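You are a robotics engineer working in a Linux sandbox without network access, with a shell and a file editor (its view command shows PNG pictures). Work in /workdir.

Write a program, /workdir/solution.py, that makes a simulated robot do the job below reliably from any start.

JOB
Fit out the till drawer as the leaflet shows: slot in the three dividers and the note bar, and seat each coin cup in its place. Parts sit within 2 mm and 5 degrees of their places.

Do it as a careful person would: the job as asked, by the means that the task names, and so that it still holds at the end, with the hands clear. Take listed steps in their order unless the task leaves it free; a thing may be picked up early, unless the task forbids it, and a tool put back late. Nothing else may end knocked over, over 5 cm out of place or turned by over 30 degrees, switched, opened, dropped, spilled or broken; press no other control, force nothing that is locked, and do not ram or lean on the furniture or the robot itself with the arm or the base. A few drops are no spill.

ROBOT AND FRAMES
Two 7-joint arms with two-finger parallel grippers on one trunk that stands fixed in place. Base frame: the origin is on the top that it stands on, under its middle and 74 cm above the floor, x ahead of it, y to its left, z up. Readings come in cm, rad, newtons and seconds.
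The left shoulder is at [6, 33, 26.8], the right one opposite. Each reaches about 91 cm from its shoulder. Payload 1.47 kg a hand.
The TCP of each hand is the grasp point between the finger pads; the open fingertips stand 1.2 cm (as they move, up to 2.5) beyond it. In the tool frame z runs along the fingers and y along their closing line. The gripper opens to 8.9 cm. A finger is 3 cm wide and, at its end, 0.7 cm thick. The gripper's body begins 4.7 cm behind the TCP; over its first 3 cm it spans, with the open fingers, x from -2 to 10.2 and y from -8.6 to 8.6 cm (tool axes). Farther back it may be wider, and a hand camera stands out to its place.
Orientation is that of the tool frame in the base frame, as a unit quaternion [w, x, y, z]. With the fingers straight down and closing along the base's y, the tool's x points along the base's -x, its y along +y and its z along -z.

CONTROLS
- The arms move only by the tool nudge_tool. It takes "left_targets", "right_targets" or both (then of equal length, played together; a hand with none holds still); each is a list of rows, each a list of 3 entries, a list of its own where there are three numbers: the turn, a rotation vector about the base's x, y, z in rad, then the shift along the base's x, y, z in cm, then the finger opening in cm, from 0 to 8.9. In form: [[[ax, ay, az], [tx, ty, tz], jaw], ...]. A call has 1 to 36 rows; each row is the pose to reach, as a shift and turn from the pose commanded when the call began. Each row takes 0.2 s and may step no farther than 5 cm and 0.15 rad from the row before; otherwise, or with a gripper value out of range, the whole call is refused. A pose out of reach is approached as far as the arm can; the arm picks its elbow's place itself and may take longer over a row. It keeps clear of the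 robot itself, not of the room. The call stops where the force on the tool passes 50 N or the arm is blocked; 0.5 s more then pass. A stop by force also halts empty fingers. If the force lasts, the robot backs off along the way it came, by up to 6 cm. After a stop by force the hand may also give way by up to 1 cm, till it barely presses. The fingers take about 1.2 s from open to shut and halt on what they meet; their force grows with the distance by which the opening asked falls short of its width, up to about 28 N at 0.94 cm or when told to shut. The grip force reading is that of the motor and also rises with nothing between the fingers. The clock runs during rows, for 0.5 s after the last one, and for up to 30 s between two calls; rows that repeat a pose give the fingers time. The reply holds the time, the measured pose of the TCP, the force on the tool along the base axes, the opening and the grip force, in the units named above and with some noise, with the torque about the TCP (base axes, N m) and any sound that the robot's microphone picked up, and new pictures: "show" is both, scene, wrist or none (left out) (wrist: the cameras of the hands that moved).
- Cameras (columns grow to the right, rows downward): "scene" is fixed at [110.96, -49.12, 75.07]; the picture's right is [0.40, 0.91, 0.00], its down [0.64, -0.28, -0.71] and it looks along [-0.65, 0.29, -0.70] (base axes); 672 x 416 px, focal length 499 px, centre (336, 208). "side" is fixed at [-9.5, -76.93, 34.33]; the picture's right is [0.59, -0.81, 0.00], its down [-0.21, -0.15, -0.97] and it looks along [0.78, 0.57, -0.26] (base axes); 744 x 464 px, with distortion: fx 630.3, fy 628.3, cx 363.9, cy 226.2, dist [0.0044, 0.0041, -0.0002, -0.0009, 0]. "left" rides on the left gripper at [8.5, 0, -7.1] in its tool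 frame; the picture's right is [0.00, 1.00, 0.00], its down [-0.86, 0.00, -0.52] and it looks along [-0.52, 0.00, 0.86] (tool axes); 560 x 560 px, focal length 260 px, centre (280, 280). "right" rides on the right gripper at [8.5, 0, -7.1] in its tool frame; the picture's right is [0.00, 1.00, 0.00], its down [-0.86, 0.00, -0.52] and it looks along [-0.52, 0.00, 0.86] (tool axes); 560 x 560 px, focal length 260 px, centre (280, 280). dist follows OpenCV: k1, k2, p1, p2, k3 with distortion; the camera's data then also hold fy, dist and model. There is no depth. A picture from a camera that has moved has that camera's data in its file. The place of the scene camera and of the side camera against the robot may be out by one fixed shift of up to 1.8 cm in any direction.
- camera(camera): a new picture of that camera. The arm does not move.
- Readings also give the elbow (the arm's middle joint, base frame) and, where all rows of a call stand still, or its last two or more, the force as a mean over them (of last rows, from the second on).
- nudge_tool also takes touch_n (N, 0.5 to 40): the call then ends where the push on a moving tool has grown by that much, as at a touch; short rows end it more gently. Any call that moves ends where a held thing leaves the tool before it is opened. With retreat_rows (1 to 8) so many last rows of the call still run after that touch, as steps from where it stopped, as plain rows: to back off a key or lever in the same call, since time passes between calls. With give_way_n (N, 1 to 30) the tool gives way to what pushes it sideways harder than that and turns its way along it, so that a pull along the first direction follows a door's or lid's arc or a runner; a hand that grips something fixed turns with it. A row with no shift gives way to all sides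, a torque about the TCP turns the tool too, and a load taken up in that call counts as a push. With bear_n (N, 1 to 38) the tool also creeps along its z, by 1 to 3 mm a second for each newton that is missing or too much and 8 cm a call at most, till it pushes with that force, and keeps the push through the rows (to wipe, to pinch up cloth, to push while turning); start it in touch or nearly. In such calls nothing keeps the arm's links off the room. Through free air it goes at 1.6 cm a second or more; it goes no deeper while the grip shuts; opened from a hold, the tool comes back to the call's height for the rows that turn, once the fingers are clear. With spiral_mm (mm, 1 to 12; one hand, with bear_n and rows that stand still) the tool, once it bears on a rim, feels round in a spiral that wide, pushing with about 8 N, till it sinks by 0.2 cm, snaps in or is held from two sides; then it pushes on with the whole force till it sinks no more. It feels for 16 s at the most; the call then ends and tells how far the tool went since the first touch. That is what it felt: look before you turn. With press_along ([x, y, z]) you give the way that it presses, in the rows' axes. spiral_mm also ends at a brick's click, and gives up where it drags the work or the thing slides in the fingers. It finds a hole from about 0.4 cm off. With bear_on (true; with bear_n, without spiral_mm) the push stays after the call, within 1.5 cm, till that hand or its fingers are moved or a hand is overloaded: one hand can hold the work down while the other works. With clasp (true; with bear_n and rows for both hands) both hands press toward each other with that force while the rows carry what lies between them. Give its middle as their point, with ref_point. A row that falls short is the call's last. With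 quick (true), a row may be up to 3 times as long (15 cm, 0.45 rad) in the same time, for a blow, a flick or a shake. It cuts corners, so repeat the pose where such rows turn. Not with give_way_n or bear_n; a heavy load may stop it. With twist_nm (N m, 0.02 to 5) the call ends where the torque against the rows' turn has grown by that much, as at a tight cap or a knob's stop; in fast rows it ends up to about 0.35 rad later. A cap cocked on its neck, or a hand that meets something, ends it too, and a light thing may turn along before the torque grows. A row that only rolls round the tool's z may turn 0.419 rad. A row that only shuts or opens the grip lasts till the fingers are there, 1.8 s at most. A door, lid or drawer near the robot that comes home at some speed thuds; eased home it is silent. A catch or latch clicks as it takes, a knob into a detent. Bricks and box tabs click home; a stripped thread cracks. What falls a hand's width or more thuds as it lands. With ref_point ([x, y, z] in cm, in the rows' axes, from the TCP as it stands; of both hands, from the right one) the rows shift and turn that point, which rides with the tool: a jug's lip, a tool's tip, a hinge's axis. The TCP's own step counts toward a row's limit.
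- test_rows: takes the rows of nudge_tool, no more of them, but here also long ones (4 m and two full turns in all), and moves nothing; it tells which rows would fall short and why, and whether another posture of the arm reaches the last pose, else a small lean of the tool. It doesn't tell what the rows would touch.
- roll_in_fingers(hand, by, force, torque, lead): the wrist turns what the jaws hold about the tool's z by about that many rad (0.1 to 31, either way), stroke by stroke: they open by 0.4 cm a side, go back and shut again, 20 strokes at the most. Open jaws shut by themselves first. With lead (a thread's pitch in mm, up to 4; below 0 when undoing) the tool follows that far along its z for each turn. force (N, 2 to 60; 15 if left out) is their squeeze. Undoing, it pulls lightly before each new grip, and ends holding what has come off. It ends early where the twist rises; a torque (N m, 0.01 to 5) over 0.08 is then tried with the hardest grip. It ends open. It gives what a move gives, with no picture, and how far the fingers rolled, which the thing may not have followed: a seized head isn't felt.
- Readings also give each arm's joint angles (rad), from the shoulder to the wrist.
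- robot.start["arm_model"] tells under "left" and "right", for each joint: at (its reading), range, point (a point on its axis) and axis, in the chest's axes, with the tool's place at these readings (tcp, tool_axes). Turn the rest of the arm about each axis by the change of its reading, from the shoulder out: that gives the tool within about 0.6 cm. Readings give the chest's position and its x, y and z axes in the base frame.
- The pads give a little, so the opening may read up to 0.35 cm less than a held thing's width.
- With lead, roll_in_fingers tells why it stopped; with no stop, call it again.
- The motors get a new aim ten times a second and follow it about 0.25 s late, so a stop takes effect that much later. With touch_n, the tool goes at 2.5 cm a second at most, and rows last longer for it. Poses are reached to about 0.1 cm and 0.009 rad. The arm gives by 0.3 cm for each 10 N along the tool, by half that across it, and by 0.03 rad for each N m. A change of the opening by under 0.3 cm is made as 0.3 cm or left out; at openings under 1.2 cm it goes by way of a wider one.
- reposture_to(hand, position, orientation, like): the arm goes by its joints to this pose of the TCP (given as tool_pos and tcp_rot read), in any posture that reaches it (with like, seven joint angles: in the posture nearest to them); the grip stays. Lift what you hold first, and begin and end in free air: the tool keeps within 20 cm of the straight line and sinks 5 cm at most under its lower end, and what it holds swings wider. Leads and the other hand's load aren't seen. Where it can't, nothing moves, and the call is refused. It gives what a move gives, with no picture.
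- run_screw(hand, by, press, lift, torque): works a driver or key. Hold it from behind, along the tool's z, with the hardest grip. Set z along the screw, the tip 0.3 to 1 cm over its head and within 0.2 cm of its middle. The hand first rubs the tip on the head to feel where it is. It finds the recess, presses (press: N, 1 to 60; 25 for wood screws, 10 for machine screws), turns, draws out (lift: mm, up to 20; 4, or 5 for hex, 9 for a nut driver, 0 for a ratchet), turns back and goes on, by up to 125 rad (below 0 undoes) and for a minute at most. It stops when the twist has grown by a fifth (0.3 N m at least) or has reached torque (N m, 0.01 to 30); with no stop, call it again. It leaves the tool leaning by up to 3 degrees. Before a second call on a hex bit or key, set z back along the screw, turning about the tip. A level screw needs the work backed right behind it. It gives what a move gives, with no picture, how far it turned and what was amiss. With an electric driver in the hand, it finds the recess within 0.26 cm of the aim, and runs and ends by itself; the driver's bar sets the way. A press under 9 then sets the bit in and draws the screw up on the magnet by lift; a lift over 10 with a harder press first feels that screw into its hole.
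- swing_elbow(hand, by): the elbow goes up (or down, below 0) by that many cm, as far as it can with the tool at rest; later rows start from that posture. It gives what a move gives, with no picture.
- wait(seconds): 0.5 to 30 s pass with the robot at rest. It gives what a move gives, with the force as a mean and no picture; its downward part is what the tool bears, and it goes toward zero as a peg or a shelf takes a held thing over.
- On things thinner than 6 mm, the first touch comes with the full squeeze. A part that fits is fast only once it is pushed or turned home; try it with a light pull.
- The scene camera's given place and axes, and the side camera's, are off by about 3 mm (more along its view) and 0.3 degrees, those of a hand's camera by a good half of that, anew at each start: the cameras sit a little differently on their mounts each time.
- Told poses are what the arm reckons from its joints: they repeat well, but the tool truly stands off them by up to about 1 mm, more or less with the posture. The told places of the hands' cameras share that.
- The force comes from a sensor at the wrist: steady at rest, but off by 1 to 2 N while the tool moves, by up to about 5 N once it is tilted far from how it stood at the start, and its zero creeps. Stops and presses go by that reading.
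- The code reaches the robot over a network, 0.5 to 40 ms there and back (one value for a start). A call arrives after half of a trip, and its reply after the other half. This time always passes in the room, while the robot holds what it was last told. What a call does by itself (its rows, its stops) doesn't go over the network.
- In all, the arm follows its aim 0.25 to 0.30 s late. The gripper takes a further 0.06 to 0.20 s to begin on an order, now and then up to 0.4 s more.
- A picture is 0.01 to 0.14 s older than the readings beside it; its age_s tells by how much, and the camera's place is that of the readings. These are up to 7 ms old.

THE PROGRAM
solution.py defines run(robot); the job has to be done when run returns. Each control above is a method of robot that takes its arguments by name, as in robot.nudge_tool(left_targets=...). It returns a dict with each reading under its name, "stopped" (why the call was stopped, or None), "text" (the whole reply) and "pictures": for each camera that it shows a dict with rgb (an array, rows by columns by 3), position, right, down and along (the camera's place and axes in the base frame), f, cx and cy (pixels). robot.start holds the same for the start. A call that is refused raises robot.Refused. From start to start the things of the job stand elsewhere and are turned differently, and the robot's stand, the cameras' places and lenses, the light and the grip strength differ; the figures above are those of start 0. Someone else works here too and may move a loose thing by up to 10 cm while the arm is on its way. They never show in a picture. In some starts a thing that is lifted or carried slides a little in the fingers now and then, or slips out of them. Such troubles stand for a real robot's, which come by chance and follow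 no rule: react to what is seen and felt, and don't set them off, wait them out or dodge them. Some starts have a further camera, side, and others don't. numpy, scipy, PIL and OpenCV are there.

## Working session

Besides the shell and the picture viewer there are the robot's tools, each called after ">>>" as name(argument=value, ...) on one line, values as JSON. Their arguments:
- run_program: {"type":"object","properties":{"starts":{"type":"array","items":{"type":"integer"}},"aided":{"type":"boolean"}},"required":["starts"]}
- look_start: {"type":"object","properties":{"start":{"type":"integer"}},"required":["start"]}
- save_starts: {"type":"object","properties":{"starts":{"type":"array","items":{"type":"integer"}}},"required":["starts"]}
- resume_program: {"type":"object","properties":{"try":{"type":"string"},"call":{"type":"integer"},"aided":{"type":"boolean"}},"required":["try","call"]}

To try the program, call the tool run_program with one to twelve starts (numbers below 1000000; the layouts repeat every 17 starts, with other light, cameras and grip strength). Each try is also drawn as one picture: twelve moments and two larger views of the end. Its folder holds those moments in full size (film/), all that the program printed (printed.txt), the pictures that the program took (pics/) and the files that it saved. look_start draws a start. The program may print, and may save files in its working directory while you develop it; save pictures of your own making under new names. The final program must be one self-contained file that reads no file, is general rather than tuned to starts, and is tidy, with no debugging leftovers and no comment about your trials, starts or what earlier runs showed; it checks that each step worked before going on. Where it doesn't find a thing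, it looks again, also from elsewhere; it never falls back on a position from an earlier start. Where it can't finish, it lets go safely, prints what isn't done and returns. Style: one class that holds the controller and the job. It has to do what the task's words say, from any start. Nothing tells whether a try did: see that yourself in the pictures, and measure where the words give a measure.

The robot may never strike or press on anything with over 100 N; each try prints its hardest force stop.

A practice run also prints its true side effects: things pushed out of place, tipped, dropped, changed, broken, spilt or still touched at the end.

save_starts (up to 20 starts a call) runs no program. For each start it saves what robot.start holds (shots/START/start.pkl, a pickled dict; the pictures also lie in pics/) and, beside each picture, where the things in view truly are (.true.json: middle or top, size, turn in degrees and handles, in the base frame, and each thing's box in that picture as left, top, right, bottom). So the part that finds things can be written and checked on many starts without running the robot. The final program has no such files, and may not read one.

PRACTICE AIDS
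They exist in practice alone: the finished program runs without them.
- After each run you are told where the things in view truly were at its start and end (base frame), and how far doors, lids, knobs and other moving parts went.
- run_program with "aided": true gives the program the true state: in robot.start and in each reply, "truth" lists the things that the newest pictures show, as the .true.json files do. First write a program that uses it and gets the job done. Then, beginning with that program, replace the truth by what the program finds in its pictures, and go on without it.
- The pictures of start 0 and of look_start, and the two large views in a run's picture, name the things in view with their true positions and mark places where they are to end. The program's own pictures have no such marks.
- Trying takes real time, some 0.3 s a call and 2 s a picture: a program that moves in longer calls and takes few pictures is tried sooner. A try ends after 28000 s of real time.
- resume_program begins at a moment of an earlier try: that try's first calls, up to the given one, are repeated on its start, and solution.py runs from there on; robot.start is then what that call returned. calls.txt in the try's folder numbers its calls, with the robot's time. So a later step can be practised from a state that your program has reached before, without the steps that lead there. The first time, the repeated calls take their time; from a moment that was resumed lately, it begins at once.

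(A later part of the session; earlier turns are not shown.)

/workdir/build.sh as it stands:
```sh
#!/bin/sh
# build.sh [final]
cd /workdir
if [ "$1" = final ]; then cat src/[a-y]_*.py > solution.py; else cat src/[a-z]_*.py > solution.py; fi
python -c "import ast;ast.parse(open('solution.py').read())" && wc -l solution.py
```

```bash
cd /workdir; cat src/e_look.py; cat src/d_motion.py
```

```text
    # ---- looking

    def look(self, hand="right", slack=0.04):
        """A new view from a hand's camera."""
        picture = self.robot.camera(camera=hand)["pictures"][hand]
        hands = [(self.tool(h), gripper_boxes(self.width(h))[:-1 if h == hand else None]) for h in self.shoulder]
        return make_view(picture, self.mount[hand], hands, slack)

    def known(self, but=None):
        """The things whose poses are known, but for one."""
        return [thing for thing in (self.drawer, self.rack, *self.parts) if thing.known and thing is not but]

    def look_at(self, target, yaw, distance=22):
        """A view of the target along the heading yaw, with the hand tilted as far as the reach asks for."""
        self.untwist()
        upright = viewing_pose(target + distance * (UP - 0.33 * direction(yaw)), yaw)
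        axis = direction(heading(target - self.shoulder["right"]) - np.pi / 2)
        tilt = min(np.arange(-3, 8) / 10,
                   key=lambda tilt: abs(tilt) + self.awkwardness(turned(upright, target, tilt * axis)))
        self.travel(turned(upright, target, tilt * axis))
        return self.look()

    def views_of(self, spot, count=2):
        """Two or three views of a spot on the table from different sides. They are kept till something is moved."""
        yaws = (np.pi / 2, np.pi, 4.2)[:count]
        for yaw in sorted(yaws, key=lambda yaw: abs(wrap(yaw - self.yaw(self.tool())))):
            if (spot, yaw) not in self.lookout_views:
                self.lookout_views[spot, yaw] = self.look_at(np.array([*spot, 4.0]), yaw)
        return [self.lookout_views[spot, yaw] for yaw in yaws]

    def lookouts(self, thing):
        """The spots to look at: nearest first to where the thing was last seen, if it ever was."""
        if thing.origin is not None:
            return sorted(LOOKOUTS, key=lambda spot: np.linalg.norm(middle_of(thing)[:2] - spot))
        first = LOOKOUTS[1 if thing.shape is DRAWER else 2 if thing.shape is CUP else 0]
        return sorted(LOOKOUTS, key=lambda spot: spot != first)

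    def set_drawer(self, pose):
        """Take the drawer, with the parts that sit in it, to be at this pose."""
        self.drawer.pose = pose
        for part in self.parts:
            if part.seat is not None:
                part.pose = pose @ part.seat

    def match_drawer(self, view, poses):
        """Take the drawer to be where it fits the view best, starting from the poses. Gives the agreement."""
        best = (0.0, self.drawer.pose)
        for pose in poses:
            self.set_drawer(make_pose((*pose[:2, 3], 0), heading(pose[:3, 0]) * UP))
            match = best_match([view], self.drawer, self.known(), [self.drawer.pose], level_moves(0.7, 0.03),
                               (0.3, 0.3, 0.2, 0.003, 0.003, 0.03))
            best = max(best, match, key=lambda match: match[0])
        self.set_drawer(best[1])
        return best[0]

    def find_drawer(self):
        """Look for the drawer from one spot after another, then check it from right above it."""
        before = self.drawer.pose
        for spot in self.lookouts(self.drawer):
            target = np.array([*spot, RIM_Z])
            for yaw in (np.pi, np.pi, 1.5 * np.pi):
                view = self.look_at(target, yaw, 27)
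                found = outline_matches(view, DRAWER, target, 20, [], 2)
                poses = [pose @ make_pose(turn=quarter * np.pi / 2 * UP) for pose in found for quarter in range(4)]
                if self.match_drawer(view, poses) > 0.68 and np.linalg.norm((middle_of(self.drawer) - target)[:2]) < 7:
                    sighted(self.drawer, self.drawer.pose)
                    return view
                self.set_drawer(before)
                target = np.array([*lookout_near(found[0][:3, 3]), RIM_Z])
                if np.linalg.norm(target[:2] - spot) > 16:
                    break
        raise RuntimeError("the drawer is nowhere to be seen")

    def calibrate(self):
        """Find the drawer, and by views of it from three sides how the camera sits and tints."""
        views = [self.find_drawer()]
        views += [self.look_at(middle_of(self.drawer), yaw, 25) for yaw in (1.5 * np.pi, 0.5 * np.pi)]
        self.set_drawer(make_pose((*self.drawer.pose[:2, 3], 0), heading(self.drawer.pose[:3, 0]) * UP))
        if min(register(view, self.drawer, []) for view in views) < 0.7:
            raise RuntimeError("the drawer did not keep still")
        fit(views, [(self.drawer, (1, 1, 0.02, 0.001, 0.001, 0.1))], calibrate=True)
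        floor = transform(self.drawer.pose, list(product(range(-6, 7), range(-6, 7), [FLOOR_Z])))
        tint = np.median(sample(views[0].rgb, project(views[0], floor)[None])[0], axis=0)
        self.mount["right"].gain = BIRCH_TINT * tint[1] / tint
        self.calibrated = True

    def find_rack(self):
        """Look for the rack from one spot after another, and for the slats that stand in it."""
        options = level_moves(0.6, 0.03), (0.3, 0.3, 0.05, 0.003, 0.003, 0.03)
        for spot in self.lookouts(self.rack):
            views = self.views_of(spot)
            poses = [pose @ make_pose(turn=turn * UP) for view in views
                     for pose in outline_matches(view, RACK, spot, 14, self.known(), 2) for turn in (0, np.pi)]
            score, pose = best_match(views, self.rack, self.known(), poses, *options)
            if score > 0.5:
                break
        else:
            raise RuntimeError("the rack is nowhere to be seen")
        sighted(self.rack, pose)
        for part in self.parts:
            if not part.known:
                homes = [pose @ home for home in part.homes]
                homes = [home for home in homes if buried(part.shape, home, self.known(self.rack)) < 0.15]
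                score, found = best_match(views, part, self.known(), homes,
                                          level_moves(0.3, 0.01), (0.3, 0.1, 0.1, 0.02, 0.005, 0.01))
                if score > 0.8:
                    sighted(part, found)
        either_way = [pose, pose @ make_pose(turn=np.pi * UP)]
        self.rack.pose = best_match(views, self.rack, self.known(), either_way, *options)[1]

    def search_slat(self, part, spot):
        """The agreement and pose of the best match near the spot for a slat that may lie in any way."""
        views, known = self.views_of(spot, 3), self.known()
        poses = [flip for pose in slat_matches(views, part.shape, known, 10) for flip in flips(part.shape, pose)]
        poses += [pose for pose in (part.pose, *self.free_places(part)) if buried(part.shape, pose, known) < 0.15]
        score, pose = best_match(views, part, known, poses, level_moves(0.25, 0.01), (0.3, 0.2, 0.2, 0.05, 0.01, 0.01))
        if part.shape is NOTE_BAR:
            pose = max(flips(NOTE_BAR, pose), key=lambda flip: flip[2, 2])
        return score, rested(part.shape, pose, known)

    def search_cup(self, part, spot):
        """The agreement and pose of the best match for a cup near the spot: standing, or else lying in any way."""
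        views, known = self.views_of(spot), self.known()
        options = level_moves(0.5, 0.1), (0.3, 0.3, 0.2, 0.05, 0.05, 0.05)
        rests = cup_rests([0], (0, FLOOR_Z, BOARD_TOP, RACK_TOP)) + cup_rests([0.29], [0])
        score, pose = best_match(views, part, known, patch_matches(views, part.colour, rests, 0.01)[:6], *options)
        if score == 0:
            return score, pose
        poses = [rest @ make_pose(turn=heading(pose[:3, 0]) * UP) @ make_pose(-CUP.middle) for rest in rests]
        poses = [moved(p, (transform(pose, CUP_RIM * UP) - transform(p, CUP_RIM * UP)) * (1, 1, 0)) for p in poses]
        score, pose = best_match(views, part, known, [pose, *poses], *options)
        if score < 0.82:
            views = self.views_of(spot, 3)
            poses = patch_matches(views, part.colour, cup_rests((0, 0.7, np.pi / 2, 2.7), [RACK_TOP]), 0.5)
            score, pose = best_match(views, part, known, [pose, *poses[:24]], *options)
        return score, pose

    def find(self, part, spots, least):
        """Look for a loose part from one spot after another, and closer at a doubtful match.

        The search ends at a very good match, or at two fair ones that agree. The best must be as good as least.
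        """
        search, matches = self.search_cup if part.shape is CUP else self.search_slat, {}
        for spot in spots:
            score, pose = matches[spot] = search(part, spot)
            closer = lookout_near(transform(pose, part.shape.middle))
            if 0.6 < score < SURE_MATCH and closer not in matches:
                matches[closer] = search(part, closer)
            score, pose = max(matches.values(), key=lambda match: match[0])
            fair = [other for agreed, other in matches.values() if agreed > FAIR_MATCH]
            if score >= SURE_MATCH or len(list(distinct(part.shape, fair))) < len(fair):
                break
        if score > least:
            sighted(part, pose)
            for place in self.free_places(part):
                if apart(part.shape, pose, place) < 0.25:
                    part.pose, part.seat = place, inverse(self.drawer.pose) @ place

    def survey(self, due):
        """Find the parts that are due, and look once for the other slats. A hidden one is taken to lie where it did.

        The bar comes first, since a fallen divider may lean on it or lie under it.
        """
        slats = [part for part in self.parts if part.shape is not CUP and part.shape is not due[0].shape]
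        for part in sorted(self.parts, key=lambda part: part.shape is not NOTE_BAR):
            if not part.known and part.shape is due[0].shape:
                self.find(part, self.lookouts(part), FAIR_MATCH - 0.07)
            elif not part.known and part.shape is not CUP:
                self.find(part, self.lookouts(part)[:1], FAIR_MATCH)
        if not any(part.known for part in due):
            raise RuntimeError(f"the {due[0].name} is nowhere to be seen")
        for part in slats:
            part.known = part.origin is not None

    def confirm(self, part):
        """Refine a part's pose in a new view, and make sure that it is still there."""
        views = [self.look(slack=1e-3)]
        if self.held:
            there = self.refit_held(views, *self.held) > 0.4
        else:
            tilt = 0.015 if part.shape is CUP else 0.004
            upright = part.pose[2, 2] > 0.7
            spread = (0.2, 0.2, 0.08, 0.015, tilt, 0.03) if upright else (0.2, 0.08, 0.2, 0.015, 0.03, tilt)
            score, pose = track(views, part, self.known(), level_moves(0.6, 0.05), spread)
            there = score > 0.55
            part.pose = pose if there else part.pose
        if not there:
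            raise RuntimeError(f"the {part.name} is not where it was")
        return views

    def refit_held(self, views, hand="right", doubt=False):
        """Fit the held part anew, and look farther for it where it may have slid in the fingers.

        It may sit a little aside, since the pads give. Down between the walls it shows too little for a good fit.
        """
        hold, tool = self.held[hand], self.tool(hand)
        part, others, pad = hold.part, self.known(hold.part), transform(tool, (0, 0, PAD_IN_TOOL))
        across, closing, along = tool[:3, :3].T
        slides = np.array([(*0.6 * across, 0, 0, 0), (*0.6 * along, 0, 0, 0), (0, 0, 0, *0.07 * closing)])
        sways = np.array([(*0.15 * closing, 0, 0, 0), (0, 0, 0, *0.006 * along), (0, 0, 0, *0.006 * across)])
        part.pose = tool @ hold.first_grip
        aside = copy(part)
        snap(views, aside, others, sways)
        centred, swayed = (track(views, start, others, slides, FIRM_GRIP) for start in (part, aside))
        score, pose = centred if centred[0] > swayed[0] + 0.07 else swayed
        if score < (0.65 if top_of(part) > FITTED_TOP + 0.5 else 0.45) or doubt:
            slips = [*product([0], (-1, 0, 1, 2), np.arange(-4, 5) * 0.13), *product((-1.2, 1.2), (-1, 0, 1), [0])]
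            starts = [moved(turned(part.pose, pad, pitch * closing), x * across + z * along) for x, z, pitch in slips]
            slid = best_match(views, part, others, starts, slides, np.multiply(FIRM_GRIP, (3, 1, 3, 1, 5, 1)))
            score, pose = slid if slid[0] > max(score + (0.05 if doubt else 0.15), 0.55) else (score, pose)
        if hand == "left":
            hold.first_grip = inverse(tool) @ pose
        elif apart(part.shape, pose, part.pose) > 0.3:
            hold.first_grip = gripped(inverse(tool) @ pose, hold.grasp)
        part.pose, hold.grip = pose, inverse(tool) @ pose
        return score

    def track_drawer(self, views):
        """Refine the drawer's pose in the views, and make sure that it is still there."""
        score, pose = track(views, self.drawer, self.known(), level_moves(0.7, 0.03), DRAWER_PLAY)
        if score < 0.55:
            raise RuntimeError("the drawer is not where it was")
        self.set_drawer(pose)

    def measure_held(self, part, helped, doubt=False):
        """Fit the held part and the drawer below it in the same pictures, so that the arm's errors drop out.

        Once the part is down between the walls, little of it may show.
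        """
        views = [self.look(slack=1e-3)]
        self.track_drawer(views)
        if helped:
            views.append(self.look("left", slack=0.3))
            if register(views[1], self.drawer, self.known()) < 0.6:
                views.pop()
        if self.refit_held(views, doubt=doubt) < (0.45 if top_of(part) > FITTED_TOP else 0.15):
            raise RuntimeError(f"the {part.name} can't be made out in the fingers")
        fit(views, [(part, FIRM_GRIP), (self.drawer, DRAWER_PLAY)], self.known())
        self.set_drawer(self.drawer.pose)
        self.held["right"].grip = inverse(self.tool()) @ part.pose
        return views

    def seat_error(self, views, part):
        """How far the views show a seated part to be off its place; infinite if they don't show it there."""
        score, pose = track(views, part, self.known(), level_moves(0.5, 0.03), (0.1, 0.1, 0.2, 0.01, 0.01, 0.01))
        return apart(part.shape, pose, part.pose) if score > 0.5 else np.inf

    def check_seats(self, parts):
        """Make sure from three sides that the parts sit in their places; those that don't count as loose again."""
        views = self.views_of(lookout_near(middle_of(self.drawer)), 3)
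        self.track_drawer(views[1:2])
        for view in views:
            register(view, self.drawer, self.known())
            view.slack = 1e-3
        astray = [part for part in parts if self.seat_error(views, part) > 0.3]
        for part in astray:
            part.seat, part.known = None, False
        if astray:
            raise RuntimeError(f"the {astray[0].name} does not sit in its place")
# ------------------------------------------------------------------------------------ the robot

class TillFitter:
    """Controls the robot and does the job. A step that goes wrong raises RuntimeError.

    aim is each hand's commanded pose and held what it holds. attempts lists the poses that have been tried in vain.
    """

    def __init__(self, robot):
        self.robot = robot
        self.reading = robot.start
        self.shoulder = {hand: np.add(robot.start["chest position"], robot.start["arm_model"][hand]["point"][0])
                         for hand in ("left", "right")}
        self.jaw = dict.fromkeys(self.shoulder, JAW_OPEN)
        self.mount = {hand: SimpleNamespace(pose=np.eye(4), gain=np.ones(3)) for hand in self.shoulder}
        self.aim = {hand: self.tool(hand) for hand in self.shoulder}
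        self.held = {}
        self.drawer, self.rack = make_part("drawer", DRAWER), make_part("rack", RACK)
        self.parts = make_parts()
        self.lookout_views = {}
        self.attempts = []
        self.calibrated = False

    # ---- moving

    def tool(self, hand="right"):
        w, x, y, z = self.reading[hand + "_tcp_rot"]
        return make_pose(self.reading[hand + "_tool_pos"], Rotation.from_quat([x, y, z, w]).as_rotvec())

    def width(self, hand="right"):
        return self.reading[hand + "_width"]

    def nudge(self, poses, hand="right", **options):
        """Play one call's poses. Tells whether they ran to their end, and notices a lost part.

        The arm scatters about the commanded pose, from which the rows count, so that is kept in aim.
        """
        rows = [difference(pose, self.aim[hand]) for pose in poses]
        targets = [[turn.tolist(), shift.tolist(), float(self.jaw[hand])] for shift, turn in rows]
        self.reading = self.robot.nudge_tool(**{hand + "_targets": targets}, **options)
        shift, turn = difference(self.tool(hand), poses[-1])
        arrived = self.reading["stopped"] is None and np.linalg.norm(shift) < 0.25 and np.linalg.norm(turn) < 0.02
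        self.aim[hand] = moved(poses[-1], 0.15 * shift, 0.15 * turn) if arrived else self.tool(hand)
        for holder, hold in list(self.held.items()):
            hold.part.pose = self.tool(holder) @ hold.grip
            if self.width(holder) < 0.7 * hold.width:
                del self.held[holder]
                hold.part.known = False
                raise RuntimeError(f"the {hold.part.name} slipped out of the fingers")
        return self.reading["stopped"] is None

    def wrist_roll(self, pose, hand="right"):
        """Roughly the last joint's angle at this pose."""
        return wrap(np.pi - self.yaw(pose) + heading(pose[:3, 3] - self.shoulder[hand]))

    @staticmethod
    def yaw(pose):
        """The heading in which the camera looks once the tool's lean is taken out."""
        w, _, _, z = np.roll(Rotation.from_matrix(pose[:3, :3] @ np.diag([-1, 1, -1])).as_quat(), 1)
        return 2 * np.arctan2(z, w)

    def path(self, start, goal, hand, step):
        """Poses along the straight way, which turns the way round that the wrist allows."""
        swing = wrap(heading(goal[:3, 3] - self.shoulder[hand]) - heading(start[:3, 3] - self.shoulder[hand]))
        spin = self.wrist_roll(start, hand) - self.wrist_roll(goal, hand) + swing
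        shift, lean = difference(moved(goal, turn=-spin * UP), start)
        count = int(np.ceil(max(np.linalg.norm(shift) / step, (abs(spin) + np.linalg.norm(lean)) / 0.13, 1)))
        return [moved(moved(start, shift * share, lean * share), turn=spin * share * UP)
                for share in np.arange(1, count + 1) / count]

    def follow(self, poses, hand="right", **options):
        """Go through the poses. Tells whether nothing stopped the hand or held it back."""
        for first in range(0, len(poses), 22):
            shift, turn = difference(poses[first], self.aim[hand])
            if np.linalg.norm(shift) > 4.9 or np.linalg.norm(turn) > 0.148:
                return False
            if not self.nudge(poses[first:first + 22], hand, **options):
                return False
        return True

    def move(self, *goals, hand="right", step=3.5):
        """Go through free air by way of the goals."""
        poses = [self.aim[hand]]
        for goal in goals:
            poses += self.path(poses[-1], goal, hand, step)
        free = self.follow(poses[1:] + poses[-1:], hand)
        shift, turn = difference(goals[-1], self.tool(hand))
        if not free or np.linalg.norm(shift) > 0.8 or np.linalg.norm(turn) > 0.04:
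            raise RuntimeError(f"the {hand} hand did not get to {goals[-1][:3, 3].round(1)}")

    def route(self, start, goal, load):
        """Poses that lead to the goal high enough for the right hand and its load to pass over everything.

        load is the corners, in the tool frame, of what the hand carries. That turns only once it is under way.
        """
        held = [hold.part for hold in self.held.values()]
        top = max([FITTED_TOP, *(top_of(thing) for thing in self.known() if not any(thing is part for part in held))])

        def raised(pose):
            hand_lift = top + 1.1 - hand_corners(pose, self.width())[:, 2].min()
            load_lifts = top + 3.4 - transform(pose, load)[:, 2]
            return moved(pose, max(0, hand_lift, *load_lifts) * UP)

        first, last = raised(start), raised(goal)
        under_way = [raised(moved(first, 0.25 * difference(last, first)[0]))] if len(load) else []
        return [first, *under_way, last, goal]

    def load(self):
        """The corners, in the tool frame, of what the right hand carries."""
        hold = self.held.get("right")
        return transform(hold.grip, hold.part.shape.corners) if hold else np.zeros((0, 3))

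    def travel(self, goal):
        """Bring the right hand to the goal, over the top of everything."""
        self.move(*self.route(self.aim["right"], goal, self.load()))

    def feel_to(self, goal, force, step=0.4, hand="right"):
        """Go to the goal slowly, stopping at a touch. Gives how far the hand is still from it."""
        poses = self.path(self.aim[hand], goal, hand, step)
        self.follow(poses + poses[-1:], hand, touch_n=force)
        return np.linalg.norm(difference(goal, self.tool(hand))[0])

    def set_jaw(self, opening, hand="right"):
        self.jaw[hand] = opening
        self.nudge([self.aim[hand]], hand)

    def awkwardness(self, pose, hand="right"):
        """Zero at a pose that the arm takes with ease, growing to one at its limits."""
        x, y, along = transform(inverse(backed(pose, -FLANGE_IN_TOOL)), self.shoulder[hand])
        stretch = np.hypot(along, np.hypot(x, y) - 7.6)
        return max(0, (stretch - 57) / 6.5, (21 - stretch) / 6, (abs(self.wrist_roll(pose, hand)) - 2.0) / 0.75)

    def overhang(self, pose):
        """How far the hand reaches past the work into the room that the leaning leaflet may take up."""
        edge = max(transform(thing.pose, thing.shape.corners)[:, 1].max() for thing in (self.drawer, *self.known()))
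        return max(0, (hand_corners(pose, 2) @ (0, 1, -0.4)).max() - edge - 2)

    def reachable(self, *goals, hand="right"):
        """Whether the arm can go by way of the goals without swinging toward the leaflet between them."""
        poses = [self.aim[hand]]
        for goal in goals:
            poses += self.path(poses[-1], goal, hand, 100)[::-5][::-1]
        if max(map(self.overhang, poses)) > max(map(self.overhang, (poses[0], *goals))) + 2:
            return False
        rows, last = [], np.zeros(3)
        for shift, turn in (difference(pose, poses[0]) for pose in poses[1:]):
            last = min(turn, turn - 2 * np.pi * unit(turn), key=lambda way: np.linalg.norm(way - last))
            rows.append([last.tolist(), shift.tolist(), self.jaw[hand]])
        return "every row is in reach" in self.robot.test_rows(**{hand + "_targets": rows})["text"]

    def rise(self, height, hand="right"):
        """Lift the hand to the height, or as far as it gets."""
        start = self.aim[hand]
        self.follow(self.path(start, moved(start, max(height - start[2, 3], 0.1) * UP), hand, 2.5), hand)

    def reposture(self, hand):
        """Lift the hand, and let the arm go by its joints to its rest."""
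        position, yaw, joints = RESTS[hand]
        self.rise(position[2] - 1, hand)
        orientation = np.roll(Rotation.from_matrix(hand_pose(position, yaw)[:3, :3]).as_quat(), 1)
        self.reading = self.robot.reposture_to(hand=hand, position=list(position), orientation=orientation.tolist(),
                                               like=joints)
        self.aim[hand] = self.tool(hand)

    def untwist(self):
        """Give the right arm the posture that suits the whole table, if it has strayed from it."""
        joints = self.reading["right_joint angles"]
        twist = abs(joints[6] - self.wrist_roll(self.tool()))
        if abs(joints[2]) > 0.7 or abs(joints[4]) > 1.3 or joints[5] < 0 or twist > 1:
            self.reposture("right")

    def park_left(self):
        """Bring the left hand to its rest: straight if it can, and else by its joints."""
        position, yaw, joints = RESTS["left"]
        self.jaw["left"] = 0
        if self.reachable(hand_pose(position, yaw), hand="left"):
            self.follow(self.path(self.aim["left"], hand_pose(position, yaw), "left", 3.5), "left")
        twist = np.abs(np.subtract(self.reading["left_joint angles"], joints)).max()
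        if twist > 0.6 or np.linalg.norm(self.tool("left")[:3, 3] - position) > 1:
            self.reposture("left")

    def bring_left(self):
        """Bring the left camera to where it sees the drawer and keeps off the right hand. Tells whether it could."""
        def cost(option):
            pose, bearing, distance = option
            crowding = max(0, 17 - hands_apart(pose, self.tool()))
            return abs(bearing - 2.35) + 0.06 * distance + self.overhang(pose) + 0.3 * crowding

        middle = self.drawer.pose[:3, 3] + 30 * UP
        options = [(viewing_pose(middle + far * direction(bearing), bearing - np.pi + 0.45, 0.25), bearing, far)
                   for bearing, far in product((2.1, 2.35, 2.6, 2.85), (26, 30, 34, 38))]
        for pose, *_ in sorted(options, key=cost):
            if self.reachable(moved(pose, 2 * unit(middle - pose[:3, 3])), pose, hand="left"):
                self.move(pose, hand="left")
                return True
        return False
```

```bash
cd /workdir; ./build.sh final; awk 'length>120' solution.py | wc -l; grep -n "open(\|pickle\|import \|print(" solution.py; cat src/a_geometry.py
```

```text
1798 solution.py
0
9:from collections import Counter
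10:from copy import copy
11:from itertools import islice, product
12:from types import SimpleNamespace
14:import cv2
15:import numpy as np
16:from scipy.optimize import least_squares
17:from scipy.spatial import cKDTree
18:from scipy.spatial.transform import Rotation
1775:                print(trouble)
1776:        print("Not done:", ", ".join(part.name for part in self.parts if part.seat is None) or "the last check")
1789:                print(trouble)
"""Fit out the till drawer in the leaflet's order: coin divider, two note dividers, note bar, three coin cups.

Every thing has a model of edges and boxes, and its pose is found by fitting the edges to the pictures
of the hand cameras. The right hand takes each part, lines it up over its place by sight and lowers it
by feel. The left hand lends a second view, and turns a slat (a divider or the bar) that has fallen over.
A cup that can't be seated from the first grip is set down on the empty rack and taken anew.
Lengths are in cm, angles in rad, and poses are 4 x 4 matrices in the base frame.
"""
from collections import Counter
from copy import copy
from itertools import islice, product
from types import SimpleNamespace

import cv2
import numpy as np
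from scipy.optimize import least_squares
from scipy.spatial import cKDTree
from scipy.spatial.transform import Rotation

# The drawer's frame: origin on the table under its middle, x to the right, y away from the knob.
OUTER_X, OUTER_Y, INNER_X, INNER_Y = 12.27, 11.97, 11.4, 11.1
RIM_Z, FLOOR_Z, FITTED_TOP = 5.6, 0.6, 6.1
GROOVE_DEPTH, PLAY = 0.4, 0.05
NOTE_X, COIN_Y, BAR_Y, CUP_Y = 3.9, -5.2, 4.0, -8.3
CUP_X = {"red": -7.8, "yellow": 0.0, "blue": 7.8}

# A part's frame: origin under its middle, z up, and y the line along which the jaws close on it.
DIVIDER_HEIGHT, DIVIDER_HALF, NOTCH_DEPTH = 4.5, 0.3, 0.8
BAR_HEIGHT, BAR_HALF = 1.8, 0.6
CUP_HALF_X, CUP_HALF_Y, CUP_RIM, CUP_WALL, CUP_TAPER = 2.72, 3.52, 3.4, 0.27, 0.08
TAB_TOP, TAB_HALF = 4.8, 0.235
BOARD_TOP = 1.2

# The rack's frame: origin on the table under its middle, y along its slots, x toward the bar's rests.
RACK_HALF_X, RACK_HALF_Y, RACK_TOP = 9.25, 13.25, 1.8
SLOT_X, SLOT_FLOOR, REST_X, REST_TOP = (-6.52, -2.21, 2.1), 0.6, 6.5, 2.6

# Each cup's hue, its tolerance at full saturation and the least saturation, once birch has its own tint.
CUP_HUES = {"red": (0, 20, 0.4), "yellow": (50, 21, 0.46), "blue": (224, 32, 0.34)}
BIRCH_TINT = np.array([1.08, 1.0, 0.87])

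# The hand, in the tool frame.
CAMERA_IN_TOOL = np.array([8.5, 0.0, -7.0])
JAW_OPEN = 8.9
PAD_IN_TOOL, FLANGE_IN_TOOL, FINGER_HALF = 1.2, -24.7, 1.65
# How far behind a part the fingertips come down to push it.
PUSH_GAP = 0.7
# Where a slat changes hands.
HANDOVER = (38, -17, 21)
# Where each hand rests: its position, its heading, and about the joint angles that suit its work.
RESTS = {"right": ((48, -25, 28), np.pi, [0, 0, 0, 1.7, 0, 1.4, 0]),
         "left": ((34, 12, 36), 0, [0.45, -0.43, 0.15, 2.08, 0.07, 1.5, -2.56])}
# How far a held part may be off its known pose in the fingers: shifts and turns in its own axes.
FIRM_GRIP = (0.08, 0.05, 0.08, 0.003, 0.006, 0.004)
# How far the drawer may be off where it was last seen, likewise.
DRAWER_PLAY = (0.2, 0.2, 0.1, 0.002, 0.002, 0.01)
# Spots to look at, which between them cover the right hand's part of the table.
LOOKOUTS = [(28, -21), (53, -19), (77, -22), (40, -31), (40, -9), (65, -31), (65, -9), (20, -9), (84, -10), (84, -31)]
# The corners of the part of the table on which a thing may come to lie.
WORK_AREA = np.array([(10, -44), (95, 10)])
# The shares of a part's edges that the pictures bear out at a fair match and at a very good one.
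FAIR_MATCH, SURE_MATCH = 0.8, 0.87
# The job is given up after so many steps, or when the same trouble has come so many times.
MOST_STEPS, MOST_REPEATS = 130, 8
UP = np.array([0.0, 0.0, 1.0])


# ---------------------------------------------------------------------------------------- poses

def make_pose(shift=(0, 0, 0), turn=(0, 0, 0)):
    pose = np.eye(4)
    pose[:3, :3] = Rotation.from_rotvec(turn).as_matrix()
    pose[:3, 3] = shift
    return pose


def inverse(pose):
    result = np.eye(4)
    result[:3, :3] = pose[:3, :3].T
    result[:3, 3] = -pose[:3, 3] @ pose[:3, :3]
    return result


def transform(pose, points):
    return np.asarray(points, float) @ pose[:3, :3].T + pose[:3, 3]


def moved(pose, shift=(0, 0, 0), turn=(0, 0, 0)):
    """The pose shifted, and turned about its own origin, in base axes."""
    result = make_pose(turn=turn) @ pose
    result[:3, 3] = pose[:3, 3] + shift
    return result


def turned(pose, point, turn):
    """The pose turned about a point, in base axes."""
    return make_pose(point, turn) @ make_pose(-np.asarray(point, float)) @ pose


def backed(pose, distance):
    """A tool's pose drawn back along its fingers."""
    return pose @ make_pose((0, 0, -distance))


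def difference(goal, start):
    """The shift and the turn, in base axes, that lead from start to goal."""
    turn = Rotation.from_matrix(goal[:3, :3] @ start[:3, :3].T).as_rotvec()
    return goal[:3, 3] - start[:3, 3], turn


def offset(pose, reference):
    """Shift and turn of a pose in the reference's own axes, as six numbers."""
    return np.concatenate(difference(inverse(reference) @ pose, np.eye(4)))


def unit(vectors):
    return vectors / np.maximum(np.linalg.norm(vectors, axis=-1, keepdims=True), 1e-9)


def wrap(angle):
    return (angle + np.pi) % (2 * np.pi) - np.pi


def heading(vector):
    return np.arctan2(vector[1], vector[0])


def direction(yaw):
    return np.array([np.cos(yaw), np.sin(yaw), 0.0])


def hand_pose(position, yaw, lean=0.0):
    """Fingers down, the camera looking along the heading yaw, the fingertips leaning that way."""
    return make_pose(position, (0, 0, yaw)) @ make_pose(turn=(0, np.pi - lean, 0))


def viewing_pose(camera_position, yaw, lean=0.0):
    """The like of hand_pose, with the camera at the given position."""
    return hand_pose(camera_position, yaw, lean) @ make_pose(-CAMERA_IN_TOOL)


# --------------------------------------------------------------------------------------- shapes

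def outline(points):
    return list(zip(points, points[1:] + points[:1]))


def rectangle(half_x, half_y, z):
    return [(-half_x, -half_y, z), (half_x, -half_y, z), (half_x, half_y, z), (-half_x, half_y, z)]


def prism_edges(profile, half):
    """Edges of an outline in x and z that is drawn out along y."""
    near, far = ([(x, y, z) for x, z in profile] for y in (-half, half))
    return outline(near) + outline(far) + list(zip(near, far))


def wall_boxes(outer_x, outer_y, inner_x, inner_y, floor, rim):
    """The floor and the four walls of an open box."""
    boxes = [((-outer_x, -outer_y, 0), (outer_x, outer_y, floor))]
    for side in (-1, 1):
        boxes.append(((side * inner_x, -outer_y, 0), (side * outer_x, outer_y, rim)))
        boxes.append(((-outer_x, side * inner_y, 0), (outer_x, side * outer_y, rim)))
    return boxes


def box_corners(boxes):
    return boxes[:, list(product((0, 1), repeat=3)), (0, 1, 2)].reshape(-1, 3)


def make_shape(edges, boxes):
    """A shape has edges to be seen by, boxes that hide what lies behind, and dots for the hand to keep off."""
    boxes = np.sort(np.array(boxes, float), axis=1)
    low, high = boxes[:, 0].min(0), boxes[:, 1].max(0)
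    dots = [np.linspace(a, b, 2 + int(np.linalg.norm(np.subtract(b, a)) / 0.7)) for a, b in edges]
    return SimpleNamespace(edges=np.array(edges, float), boxes=boxes, dots=np.concatenate([*dots, box_corners(boxes)]),
                           high=high, middle=(low + high) / 2, half=(high - low) / 2,
                           corners=box_corners(np.array([(low, high)])))


def slat_shape(length, half, height, cuts=(), veneer=0.0):
    """A slat with cuts (x, half width, lower and upper end of the wood left), ordered along x.

    A dark veneer makes the light top look narrower than the slat.
    """
    spans, x = [], -length / 2
    for middle, width, low, high in cuts:
        spans += [(x, middle - width, 0, height), (middle - width, middle + width, low, high)]
        x = middle + width
    spans.append((x, length / 2, 0, height))
    profile = [(x, low) for a, b, low, _ in spans for x in (a, b)]
    profile += [(x, high) for a, b, _, high in spans[::-1] for x in (b, a)]
    profile = [point for point in profile if profile.count(point) == 1]
    edges = np.array(prism_edges(profile, half))
    edges[np.all(edges[..., 2] == height, axis=1)] *= (1, 1 - veneer / half, 1)
    return make_shape(edges, [((a, -half, low), (b, half, high)) for a, b, low, high in spans])


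def drawer_shape():
    """An open box with a knob, and with grooves in its walls."""
    narrow, wide = DIVIDER_HALF + PLAY, BAR_HALF + PLAY
    edges = outline(rectangle(OUTER_X, OUTER_Y, RIM_Z))
    edges += list(zip(rectangle(OUTER_X, OUTER_Y, FLOOR_Z), rectangle(OUTER_X, OUTER_Y, RIM_Z)))
    boxes = wall_boxes(OUTER_X, OUTER_Y, INNER_X + GROOVE_DEPTH, INNER_Y + GROOVE_DEPTH, FLOOR_Z, RIM_Z)
    boxes.append(((-1.1, -OUTER_Y - 2, 1.7), (1.1, -OUTER_Y, 3.9)))
    walls = (([0, 1, 2], INNER_X, INNER_Y, ((-NOTE_X, narrow), (NOTE_X, narrow))),
             ([1, 0, 2], INNER_Y, INNER_X, ((COIN_Y, narrow), (BAR_Y, wide))))
    for (axes, end, distance, grooves), side in product(walls, (-1, 1)):
        face, back = side * distance, side * (distance + GROOVE_DEPTH)
        lips = [middle + way * width for middle, width in grooves for way in (-1, 1)]
        lands = list(zip([-end] + lips[1::2], lips[::2] + [end]))
        lines = [((a, face, RIM_Z), (b, face, RIM_Z)) for a, b in lands]
        lines += [((a, back, RIM_Z), (b, back, RIM_Z)) for a, b in zip(lips[::2], lips[1::2])]
        lines += [((a, face, RIM_Z), (a, back, RIM_Z)) for a in lips]
        lines += [((a, face, RIM_Z), (a, face, FLOOR_Z + 0.5)) for a in lips]
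        edges += list(np.array(lines)[..., axes])
        boxes += list(np.array([((a, face, 0), (b, back, RIM_Z)) for a, b in lands])[..., axes])
    return make_shape(edges, boxes)


def rack_shape():
    """Only the edges of tops count, as the dark sides may not stand out from the table."""
    half_width, half_length = 0.33, 11.95
    edges = outline(rectangle(RACK_HALF_X, RACK_HALF_Y, RACK_TOP))
    boxes = wall_boxes(RACK_HALF_X, RACK_HALF_Y, -SLOT_X[0] + half_width, half_length, SLOT_FLOOR, RACK_TOP)
    for x, next_x in zip(SLOT_X, (*SLOT_X[1:], RACK_HALF_X)):
        edges += list(np.add(outline(rectangle(half_width, half_length, RACK_TOP)), (x, 0, 0)))
        boxes.append(((x + half_width, -RACK_HALF_Y, 0), (next_x - half_width, RACK_HALF_Y, RACK_TOP)))
    for y in (-7, 7):
        edges += list(np.add(outline(rectangle(1.5, 0.5, REST_TOP)), (REST_X, y, 0)))
        boxes.append(((REST_X - 1.5, y - 0.5, RACK_TOP), (REST_X + 1.5, y + 0.5, REST_TOP)))
    return make_shape(edges, boxes)


def cup_shape():
    """A slightly tapered box, with a tab across its middle that stands above the rim."""
    inner_x, inner_y, shoulder = CUP_HALF_X - CUP_WALL, CUP_HALF_Y - CUP_WALL, CUP_RIM - 0.08
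    tab = [(-inner_x, 0.1), (-inner_x, shoulder), (-1.6, shoulder), (-1.2, TAB_TOP)]
    tab += [(-x, z) for x, z in tab[::-1]]
    edges = [(a, b) for a, b in prism_edges(tab, TAB_HALF) if min(abs(a[0]), abs(b[0])) < inner_x]
    edges += outline(rectangle(CUP_HALF_X, CUP_HALF_Y, CUP_RIM)) + outline(rectangle(inner_x, inner_y, CUP_RIM))
    foot = rectangle(CUP_HALF_X - CUP_TAPER, CUP_HALF_Y - CUP_TAPER, 0)
    edges += outline(foot) + list(zip(foot, rectangle(CUP_HALF_X - 0.04, CUP_HALF_Y - 0.04, CUP_RIM)))
    boxes = wall_boxes(CUP_HALF_X - CUP_TAPER, CUP_HALF_Y - CUP_TAPER, inner_x, inner_y, CUP_WALL, CUP_RIM)
    boxes += [((-inner_x, -TAB_HALF, 0), (inner_x, TAB_HALF, shoulder)),
              ((-1.2, -TAB_HALF, 0), (1.2, TAB_HALF, TAB_TOP))]
    return make_shape(edges, boxes)


def fingertip_reach(jaw):
    """How far the fingertips stand beyond the TCP at this opening."""
    return np.interp(jaw, (0, 2.5, 5, 7, JAW_OPEN), (2.4, 2.45, 2.25, 1.85, 1.2))


def gripper_boxes(jaw):
    """The hand as boxes in the tool frame; the camera is the last of them."""
    tip, boxes = fingertip_reach(jaw), []
    for side in (-1, 1):
        pad = side * jaw / 2
        for half, thick, upper, lower in ((FINGER_HALF, 0.75, tip - 1.7, tip), (FINGER_HALF, 1.3, tip - 4.0, tip - 1.7),
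                                          (2.0, 2.2, tip - 5.2, tip - 4.0), (2.0, 4.6, -7.0, tip - 5.2)):
            boxes.append(((-half, pad, upper), (half, pad + side * thick, lower)))
    boxes += [((-4.0, -6.0, -25.0), (4.0, 6.0, -5.0)), ((4.0, -2.5, -12.0), (10.2, 2.5, -4.7))]
    return np.sort(np.array(boxes), axis=1)


DRAWER = drawer_shape()
RACK = rack_shape()
CUP = cup_shape()
COIN_DIVIDER = slat_shape(23.5, DIVIDER_HALF, DIVIDER_HEIGHT,
                          [(x, DIVIDER_HALF + PLAY, 0, DIVIDER_HEIGHT / 2) for x in (-NOTE_X, NOTE_X)], 0.06)
NOTE_DIVIDER = slat_shape(22.9, DIVIDER_HALF, DIVIDER_HEIGHT,
                          [(COIN_Y, DIVIDER_HALF + PLAY, DIVIDER_HEIGHT / 2, DIVIDER_HEIGHT),
                           (BAR_Y, BAR_HALF + PLAY, 0, DIVIDER_HEIGHT - NOTCH_DEPTH)])
NOTE_BAR = slat_shape(23.5, BAR_HALF, BAR_HEIGHT)


def make_part(name, shape, places=(), homes=(), colour=None):
    """A thing of the job. places are its right poses in the drawer, homes those that it may have in the rack.

    Its pose counts only while it is known. origin is where it was first seen, seat the place that it has been put in,
    and misses how often in a row the fingers have failed to get it.
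    """
    return SimpleNamespace(name=name, shape=shape, places=places, homes=homes, colour=colour,
                           pose=np.eye(4), known=False, origin=None, seat=None, misses=0)


def make_parts():
    """The parts in the order of the leaflet. Their homes allow for a rack that is taken the wrong way round."""
    def either_way(position, yaw):
        return [make_pose(position, (yaw + turn) * UP) for turn in (0, np.pi)]

    slots = [pose for x in (*SLOT_X, REST_X) for pose in either_way((x, 0, SLOT_FLOOR), np.pi / 2)]
    rests = [make_pose((x, 0, REST_TOP), np.pi / 2 * UP) for x in (-REST_X, REST_X)]
    note_places = [make_pose((x, 0, FLOOR_Z), np.pi / 2 * UP) for x in (-NOTE_X, NOTE_X)]
    bar_places = either_way((0, BAR_Y, FLOOR_Z + DIVIDER_HEIGHT - NOTCH_DEPTH), 0)
    return [make_part("coin divider", COIN_DIVIDER, either_way((0, COIN_Y, FLOOR_Z), 0), slots[::2]),
            make_part("first note divider", NOTE_DIVIDER, note_places, slots),
            make_part("second note divider", NOTE_DIVIDER, note_places, slots),
            make_part("note bar", NOTE_BAR, bar_places, rests),
            *(make_part(colour + " cup", CUP, either_way((x, CUP_Y, FLOOR_Z), np.pi / 2), colour=colour)
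              for colour, x in CUP_X.items())]


def sighted(thing, pose):
    """Note that the thing has been seen at this pose."""
    thing.pose, thing.known = pose, True
    if thing.origin is None:
        thing.origin = pose[:3, 3]


def in_work_area(point, margin=0.0):
    return np.all((point[:2] > WORK_AREA[0] + margin) & (point[:2] < WORK_AREA[1] - margin))


def lookout_near(point):
    """The spot nearest to the point that lies within the span of the lookouts, so that the hand has room over it."""
    return tuple(point[:2].round().clip(np.min(LOOKOUTS, axis=0), np.max(LOOKOUTS, axis=0)))


def middle_of(thing):
    return transform(thing.pose, thing.shape.middle)


def top_of(thing):
    return transform(thing.pose, thing.shape.dots)[:, 2].max()


def lengthwise(part):
    """The level direction of the part's x, or of its y where x points up or down."""
    return direction(heading(part.pose[:3, int(abs(part.pose[2, 0]) > 0.7)]))


def flips(shape, pose):
    """The pose, and the three others in which the shape fills the same box."""
    return [turned(pose, transform(pose, shape.middle), np.pi * axis) for axis in (0 * UP, *pose[:3, :3].T)]


def floor_under(part):
    """The height to which the fingers must not come down, since a cup may stand on or against its board."""
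    on_table = transform(part.pose, part.shape.corners)[:, 2].min() < 0.4 and part.pose[2, 2] > 0.99
    return BOARD_TOP if part.shape is CUP and not on_table else 0.0


def grounded(shape, pose, z=0.0):
    """The pose raised or lowered till the shape's lowest point is at the height z."""
    return moved(pose, (z - transform(pose, shape.dots)[:, 2].min()) * UP)


def apart(shape, pose, other):
    """How far the shape's corners move at the most from one pose to the other."""
    return np.linalg.norm(transform(pose, shape.corners) - transform(other, shape.corners), axis=1).max()


def pinches(axis, pads, width, openings):
    """The ways to close the jaws along one of a part's axes, from all round it, with the pads' middle at a pad.

    Each has the tool's pose in the part's frame. Later pads and openings count as second best.
    """
    closing, across = np.eye(3)[axis], np.eye(3)[[axis - 2, axis - 1]]
    grasps = []
    for (rank, pad), (tight, opening) in product(enumerate(pads), enumerate(openings)):
        for side, angle in product((1, -1), np.arange(64) * np.pi / 32):
            tool, along = make_pose(pad), np.array([np.cos(angle), np.sin(angle)]) @ across
            tool[:3, :3] = np.stack([np.cross(side * closing, along), side * closing, along], 1)
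            grasps.append(SimpleNamespace(tool=backed(tool, PAD_IN_TOOL), width=width, opening=opening,
                                          cost=0.25 * rank + 0.6 * tight))
    return grasps


def seating_grasps(shape):
    """The ways to hold a shape so that it can go into the drawer, the deepest first."""
    if shape is CUP:
        pads = [(x, 0, z + abs(x)) for z in (CUP_RIM - 0.7, CUP_RIM + 0.1) for x in (0, -0.4, 0.4)]
        return [grasp for grasp in pinches(1, pads, 2 * TAB_HALF, [1.9]) if grasp.tool[2, 2] < -0.7]
    width, z = 2 * shape.high[1], max(shape.high[2] - 1.5, 1.0)
    pads = [(x, 0, z + rise) for x in (0, -1.2, 1.2, -2.4, 2.4, -4, 4) for rise in (0, 0.3)]
    return [grasp for grasp in pinches(1, pads, width, [width + 1.8]) if grasp.tool[2, 2] < -0.87]


def cup_grasps():
    """The ways to hold a cup by its outside, however it lies: by two walls, or between rim and bottom."""
    grasps = []
    for axis, half in enumerate((CUP_HALF_X, CUP_HALF_Y)):
        far = (CUP_HALF_Y, CUP_HALF_X)[axis] - 0.8
        spots = [*product((0, -1.5, 1.5), (1.9, 2.4, 1.2)), *product((-far, far), (2.6, 0.8))]
        pads = [np.roll((0, shift), axis).tolist() + [z] for shift, z in spots]
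        grasps += pinches(axis, pads, 2 * half - 0.08, [2 * half + 1.8, 2 * half + 1.0])
    for x, y in product((0, -1.8, 1.8), (-2.5, 2.5, -2.9, 2.9)):
        grasps += [grasp for grasp in pinches(2, [(x, y, CUP_RIM / 2)], CUP_RIM, [CUP_RIM + 1.8, CUP_RIM + 1.0])
                   if np.dot(grasp.tool[:2, 2], (x, y)) < -0.5 * np.hypot(x, y)]
    return grasps


def slat_grasps(shape, leans=(0, -0.2, 0.2)):
    """The ways to hold a slat anywhere along it, however it lies: by its faces, or by its edges, also askew."""
    by_faces = [(roll, depth, 0.1 * rank) for roll in (-np.pi / 2, np.pi / 2)
                for rank, depth in enumerate(np.array([2.7, 1.5, 1.1]).clip(0, shape.high[2] - 0.2) - shape.middle[2])]
    by_edges = [(roll + skew, abs(np.cos(skew)) * shape.high[1] + abs(np.sin(skew)) * shape.middle[2] + beyond,
                 0.3 + 4 * abs(skew) + 0.5 * rank) for roll, skew in product((0, np.pi), (0, -0.25, 0.25, -0.5, 0.5))
                for rank, beyond in enumerate((0.7, -0.1, -0.22))]
    along, grasps = np.eye(3)[0], []
    for (roll, depth, cost), lean, side in product(by_faces + by_edges, leans, (1, -1)):
        inward = np.array([0, np.cos(roll), np.sin(roll)])
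        closing, fingers = side * np.cross(along, inward), np.cos(lean) * inward + np.sin(lean) * along
        width = 2 * np.abs(closing) @ shape.half
        for x, room in product(np.linspace(-10.5, 10.5, 15), (1.6, 0.8)):
            tool = make_pose(shape.middle + x * along + (depth - FINGER_HALF * abs(lean)) * inward)
            tool[:3, :3] = np.stack([np.cross(closing, fingers), closing, fingers], 1)
            grasps.append(SimpleNamespace(tool=backed(tool, fingertip_reach(width)), width=width, opening=width + room,
                                          cost=cost + 0.1 * abs(x) + 4 * abs(lean) - room))
    return grasps


def end_grasps(shape, end):
    """The two ways to hold one end of a slat with the fingers along it."""
    width, pad = 2 * shape.high[1], (end * (shape.high[0] - 1.5), 0, shape.middle[2])
    return [grasp for grasp in pinches(1, [pad], width, [width + 3]) if end * grasp.tool[0, 2] < -0.999]


def offered(shape, end, roll):
    """The pose in which a slat changes hands: one end is raised toward the left arm, and it is rolled from upright."""
    pose = make_pose(HANDOVER, 1.9 * UP) @ make_pose(turn=(0, -0.6, 0)) @ make_pose(turn=(roll, 0, 0))
    return pose @ make_pose(turn=(end < 0) * np.pi * UP) @ make_pose(-shape.middle)


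def gripped(grip, grasp):
    """The part's pose in the tool frame as the pads force it: it can only slide and turn between them."""
    slide = offset(inverse(grip), grasp.tool) * (1, 0, 1, 0, 1, 0)
    return inverse(grasp.tool @ make_pose(slide[:3], slide[3:]))


def lean_of(pose):
    """How far a tool's fingers point away from straight down."""
    return np.arccos(np.clip(-pose[2, 2], -1, 1))


def hand_corners(pose, jaw):
    return transform(pose, box_corners(gripper_boxes(jaw)))


def hands_apart(pose, other):
    """The least distance between the middle lines of two hands and their cameras."""
    points = [(0, 0, z) for z in range(-35, 1, 5)] + [CAMERA_IN_TOOL]
    return cKDTree(transform(pose, points)).query(transform(other, points))[0].min()


def within(points, pose, boxes, margin):
    """Which of the points lie within the margin of one of the boxes at this pose."""
    local = transform(inverse(pose), points)[:, None]
    return np.all((local > boxes[:, 0] - margin) & (local < boxes[:, 1] + margin), axis=2).any(axis=1)


def buried(shape, pose, things):
    """The share of a shape's core that lies inside the things or under the table's top."""
    core = transform(pose, shape.middle + (shape.dots - shape.middle) * (0.9 if shape is CUP else (0.95, 0.2, 0.6)))
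    return np.any([core[:, 2] < 0, *(within(core, t.pose, t.shape.boxes, 0) for t in things)], axis=0).mean()


def hovers(shape, pose, things):
    """Whether a shape at this pose is clearly off the things and the table."""
    dots = transform(moved(pose, -0.3 * UP), shape.dots)
    return dots[:, 2].min() > 0.3 and not any(within(dots, t.pose, t.shape.boxes, 0.3).any() for t in things)


def rested(shape, pose, things):
    """The pose raised by the little that it may have been seen too low, till it lies on the things or the table."""
    for rise in np.arange(0, 0.31, 0.03):
        dots = transform(moved(pose, rise * UP), shape.dots)
        if dots[:, 2].min() > 0 and not any(within(dots, t.pose, t.shape.boxes, -0.01).any() for t in things):
            return moved(pose, rise * UP)
    return pose


def hand_clears(pose, jaw, things, floor=0.0, margin=0.12):
    """Whether the hand at this pose and opening is clear of the things and above the floor."""
    boxes, corners = gripper_boxes(jaw), hand_corners(pose, jaw)
    return corners[:, 2].min() > floor + margin and not any(
        within(corners, thing.pose, thing.shape.boxes, margin).any()
        or within(transform(thing.pose, thing.shape.dots), pose, boxes, margin).any() for thing in things)
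```

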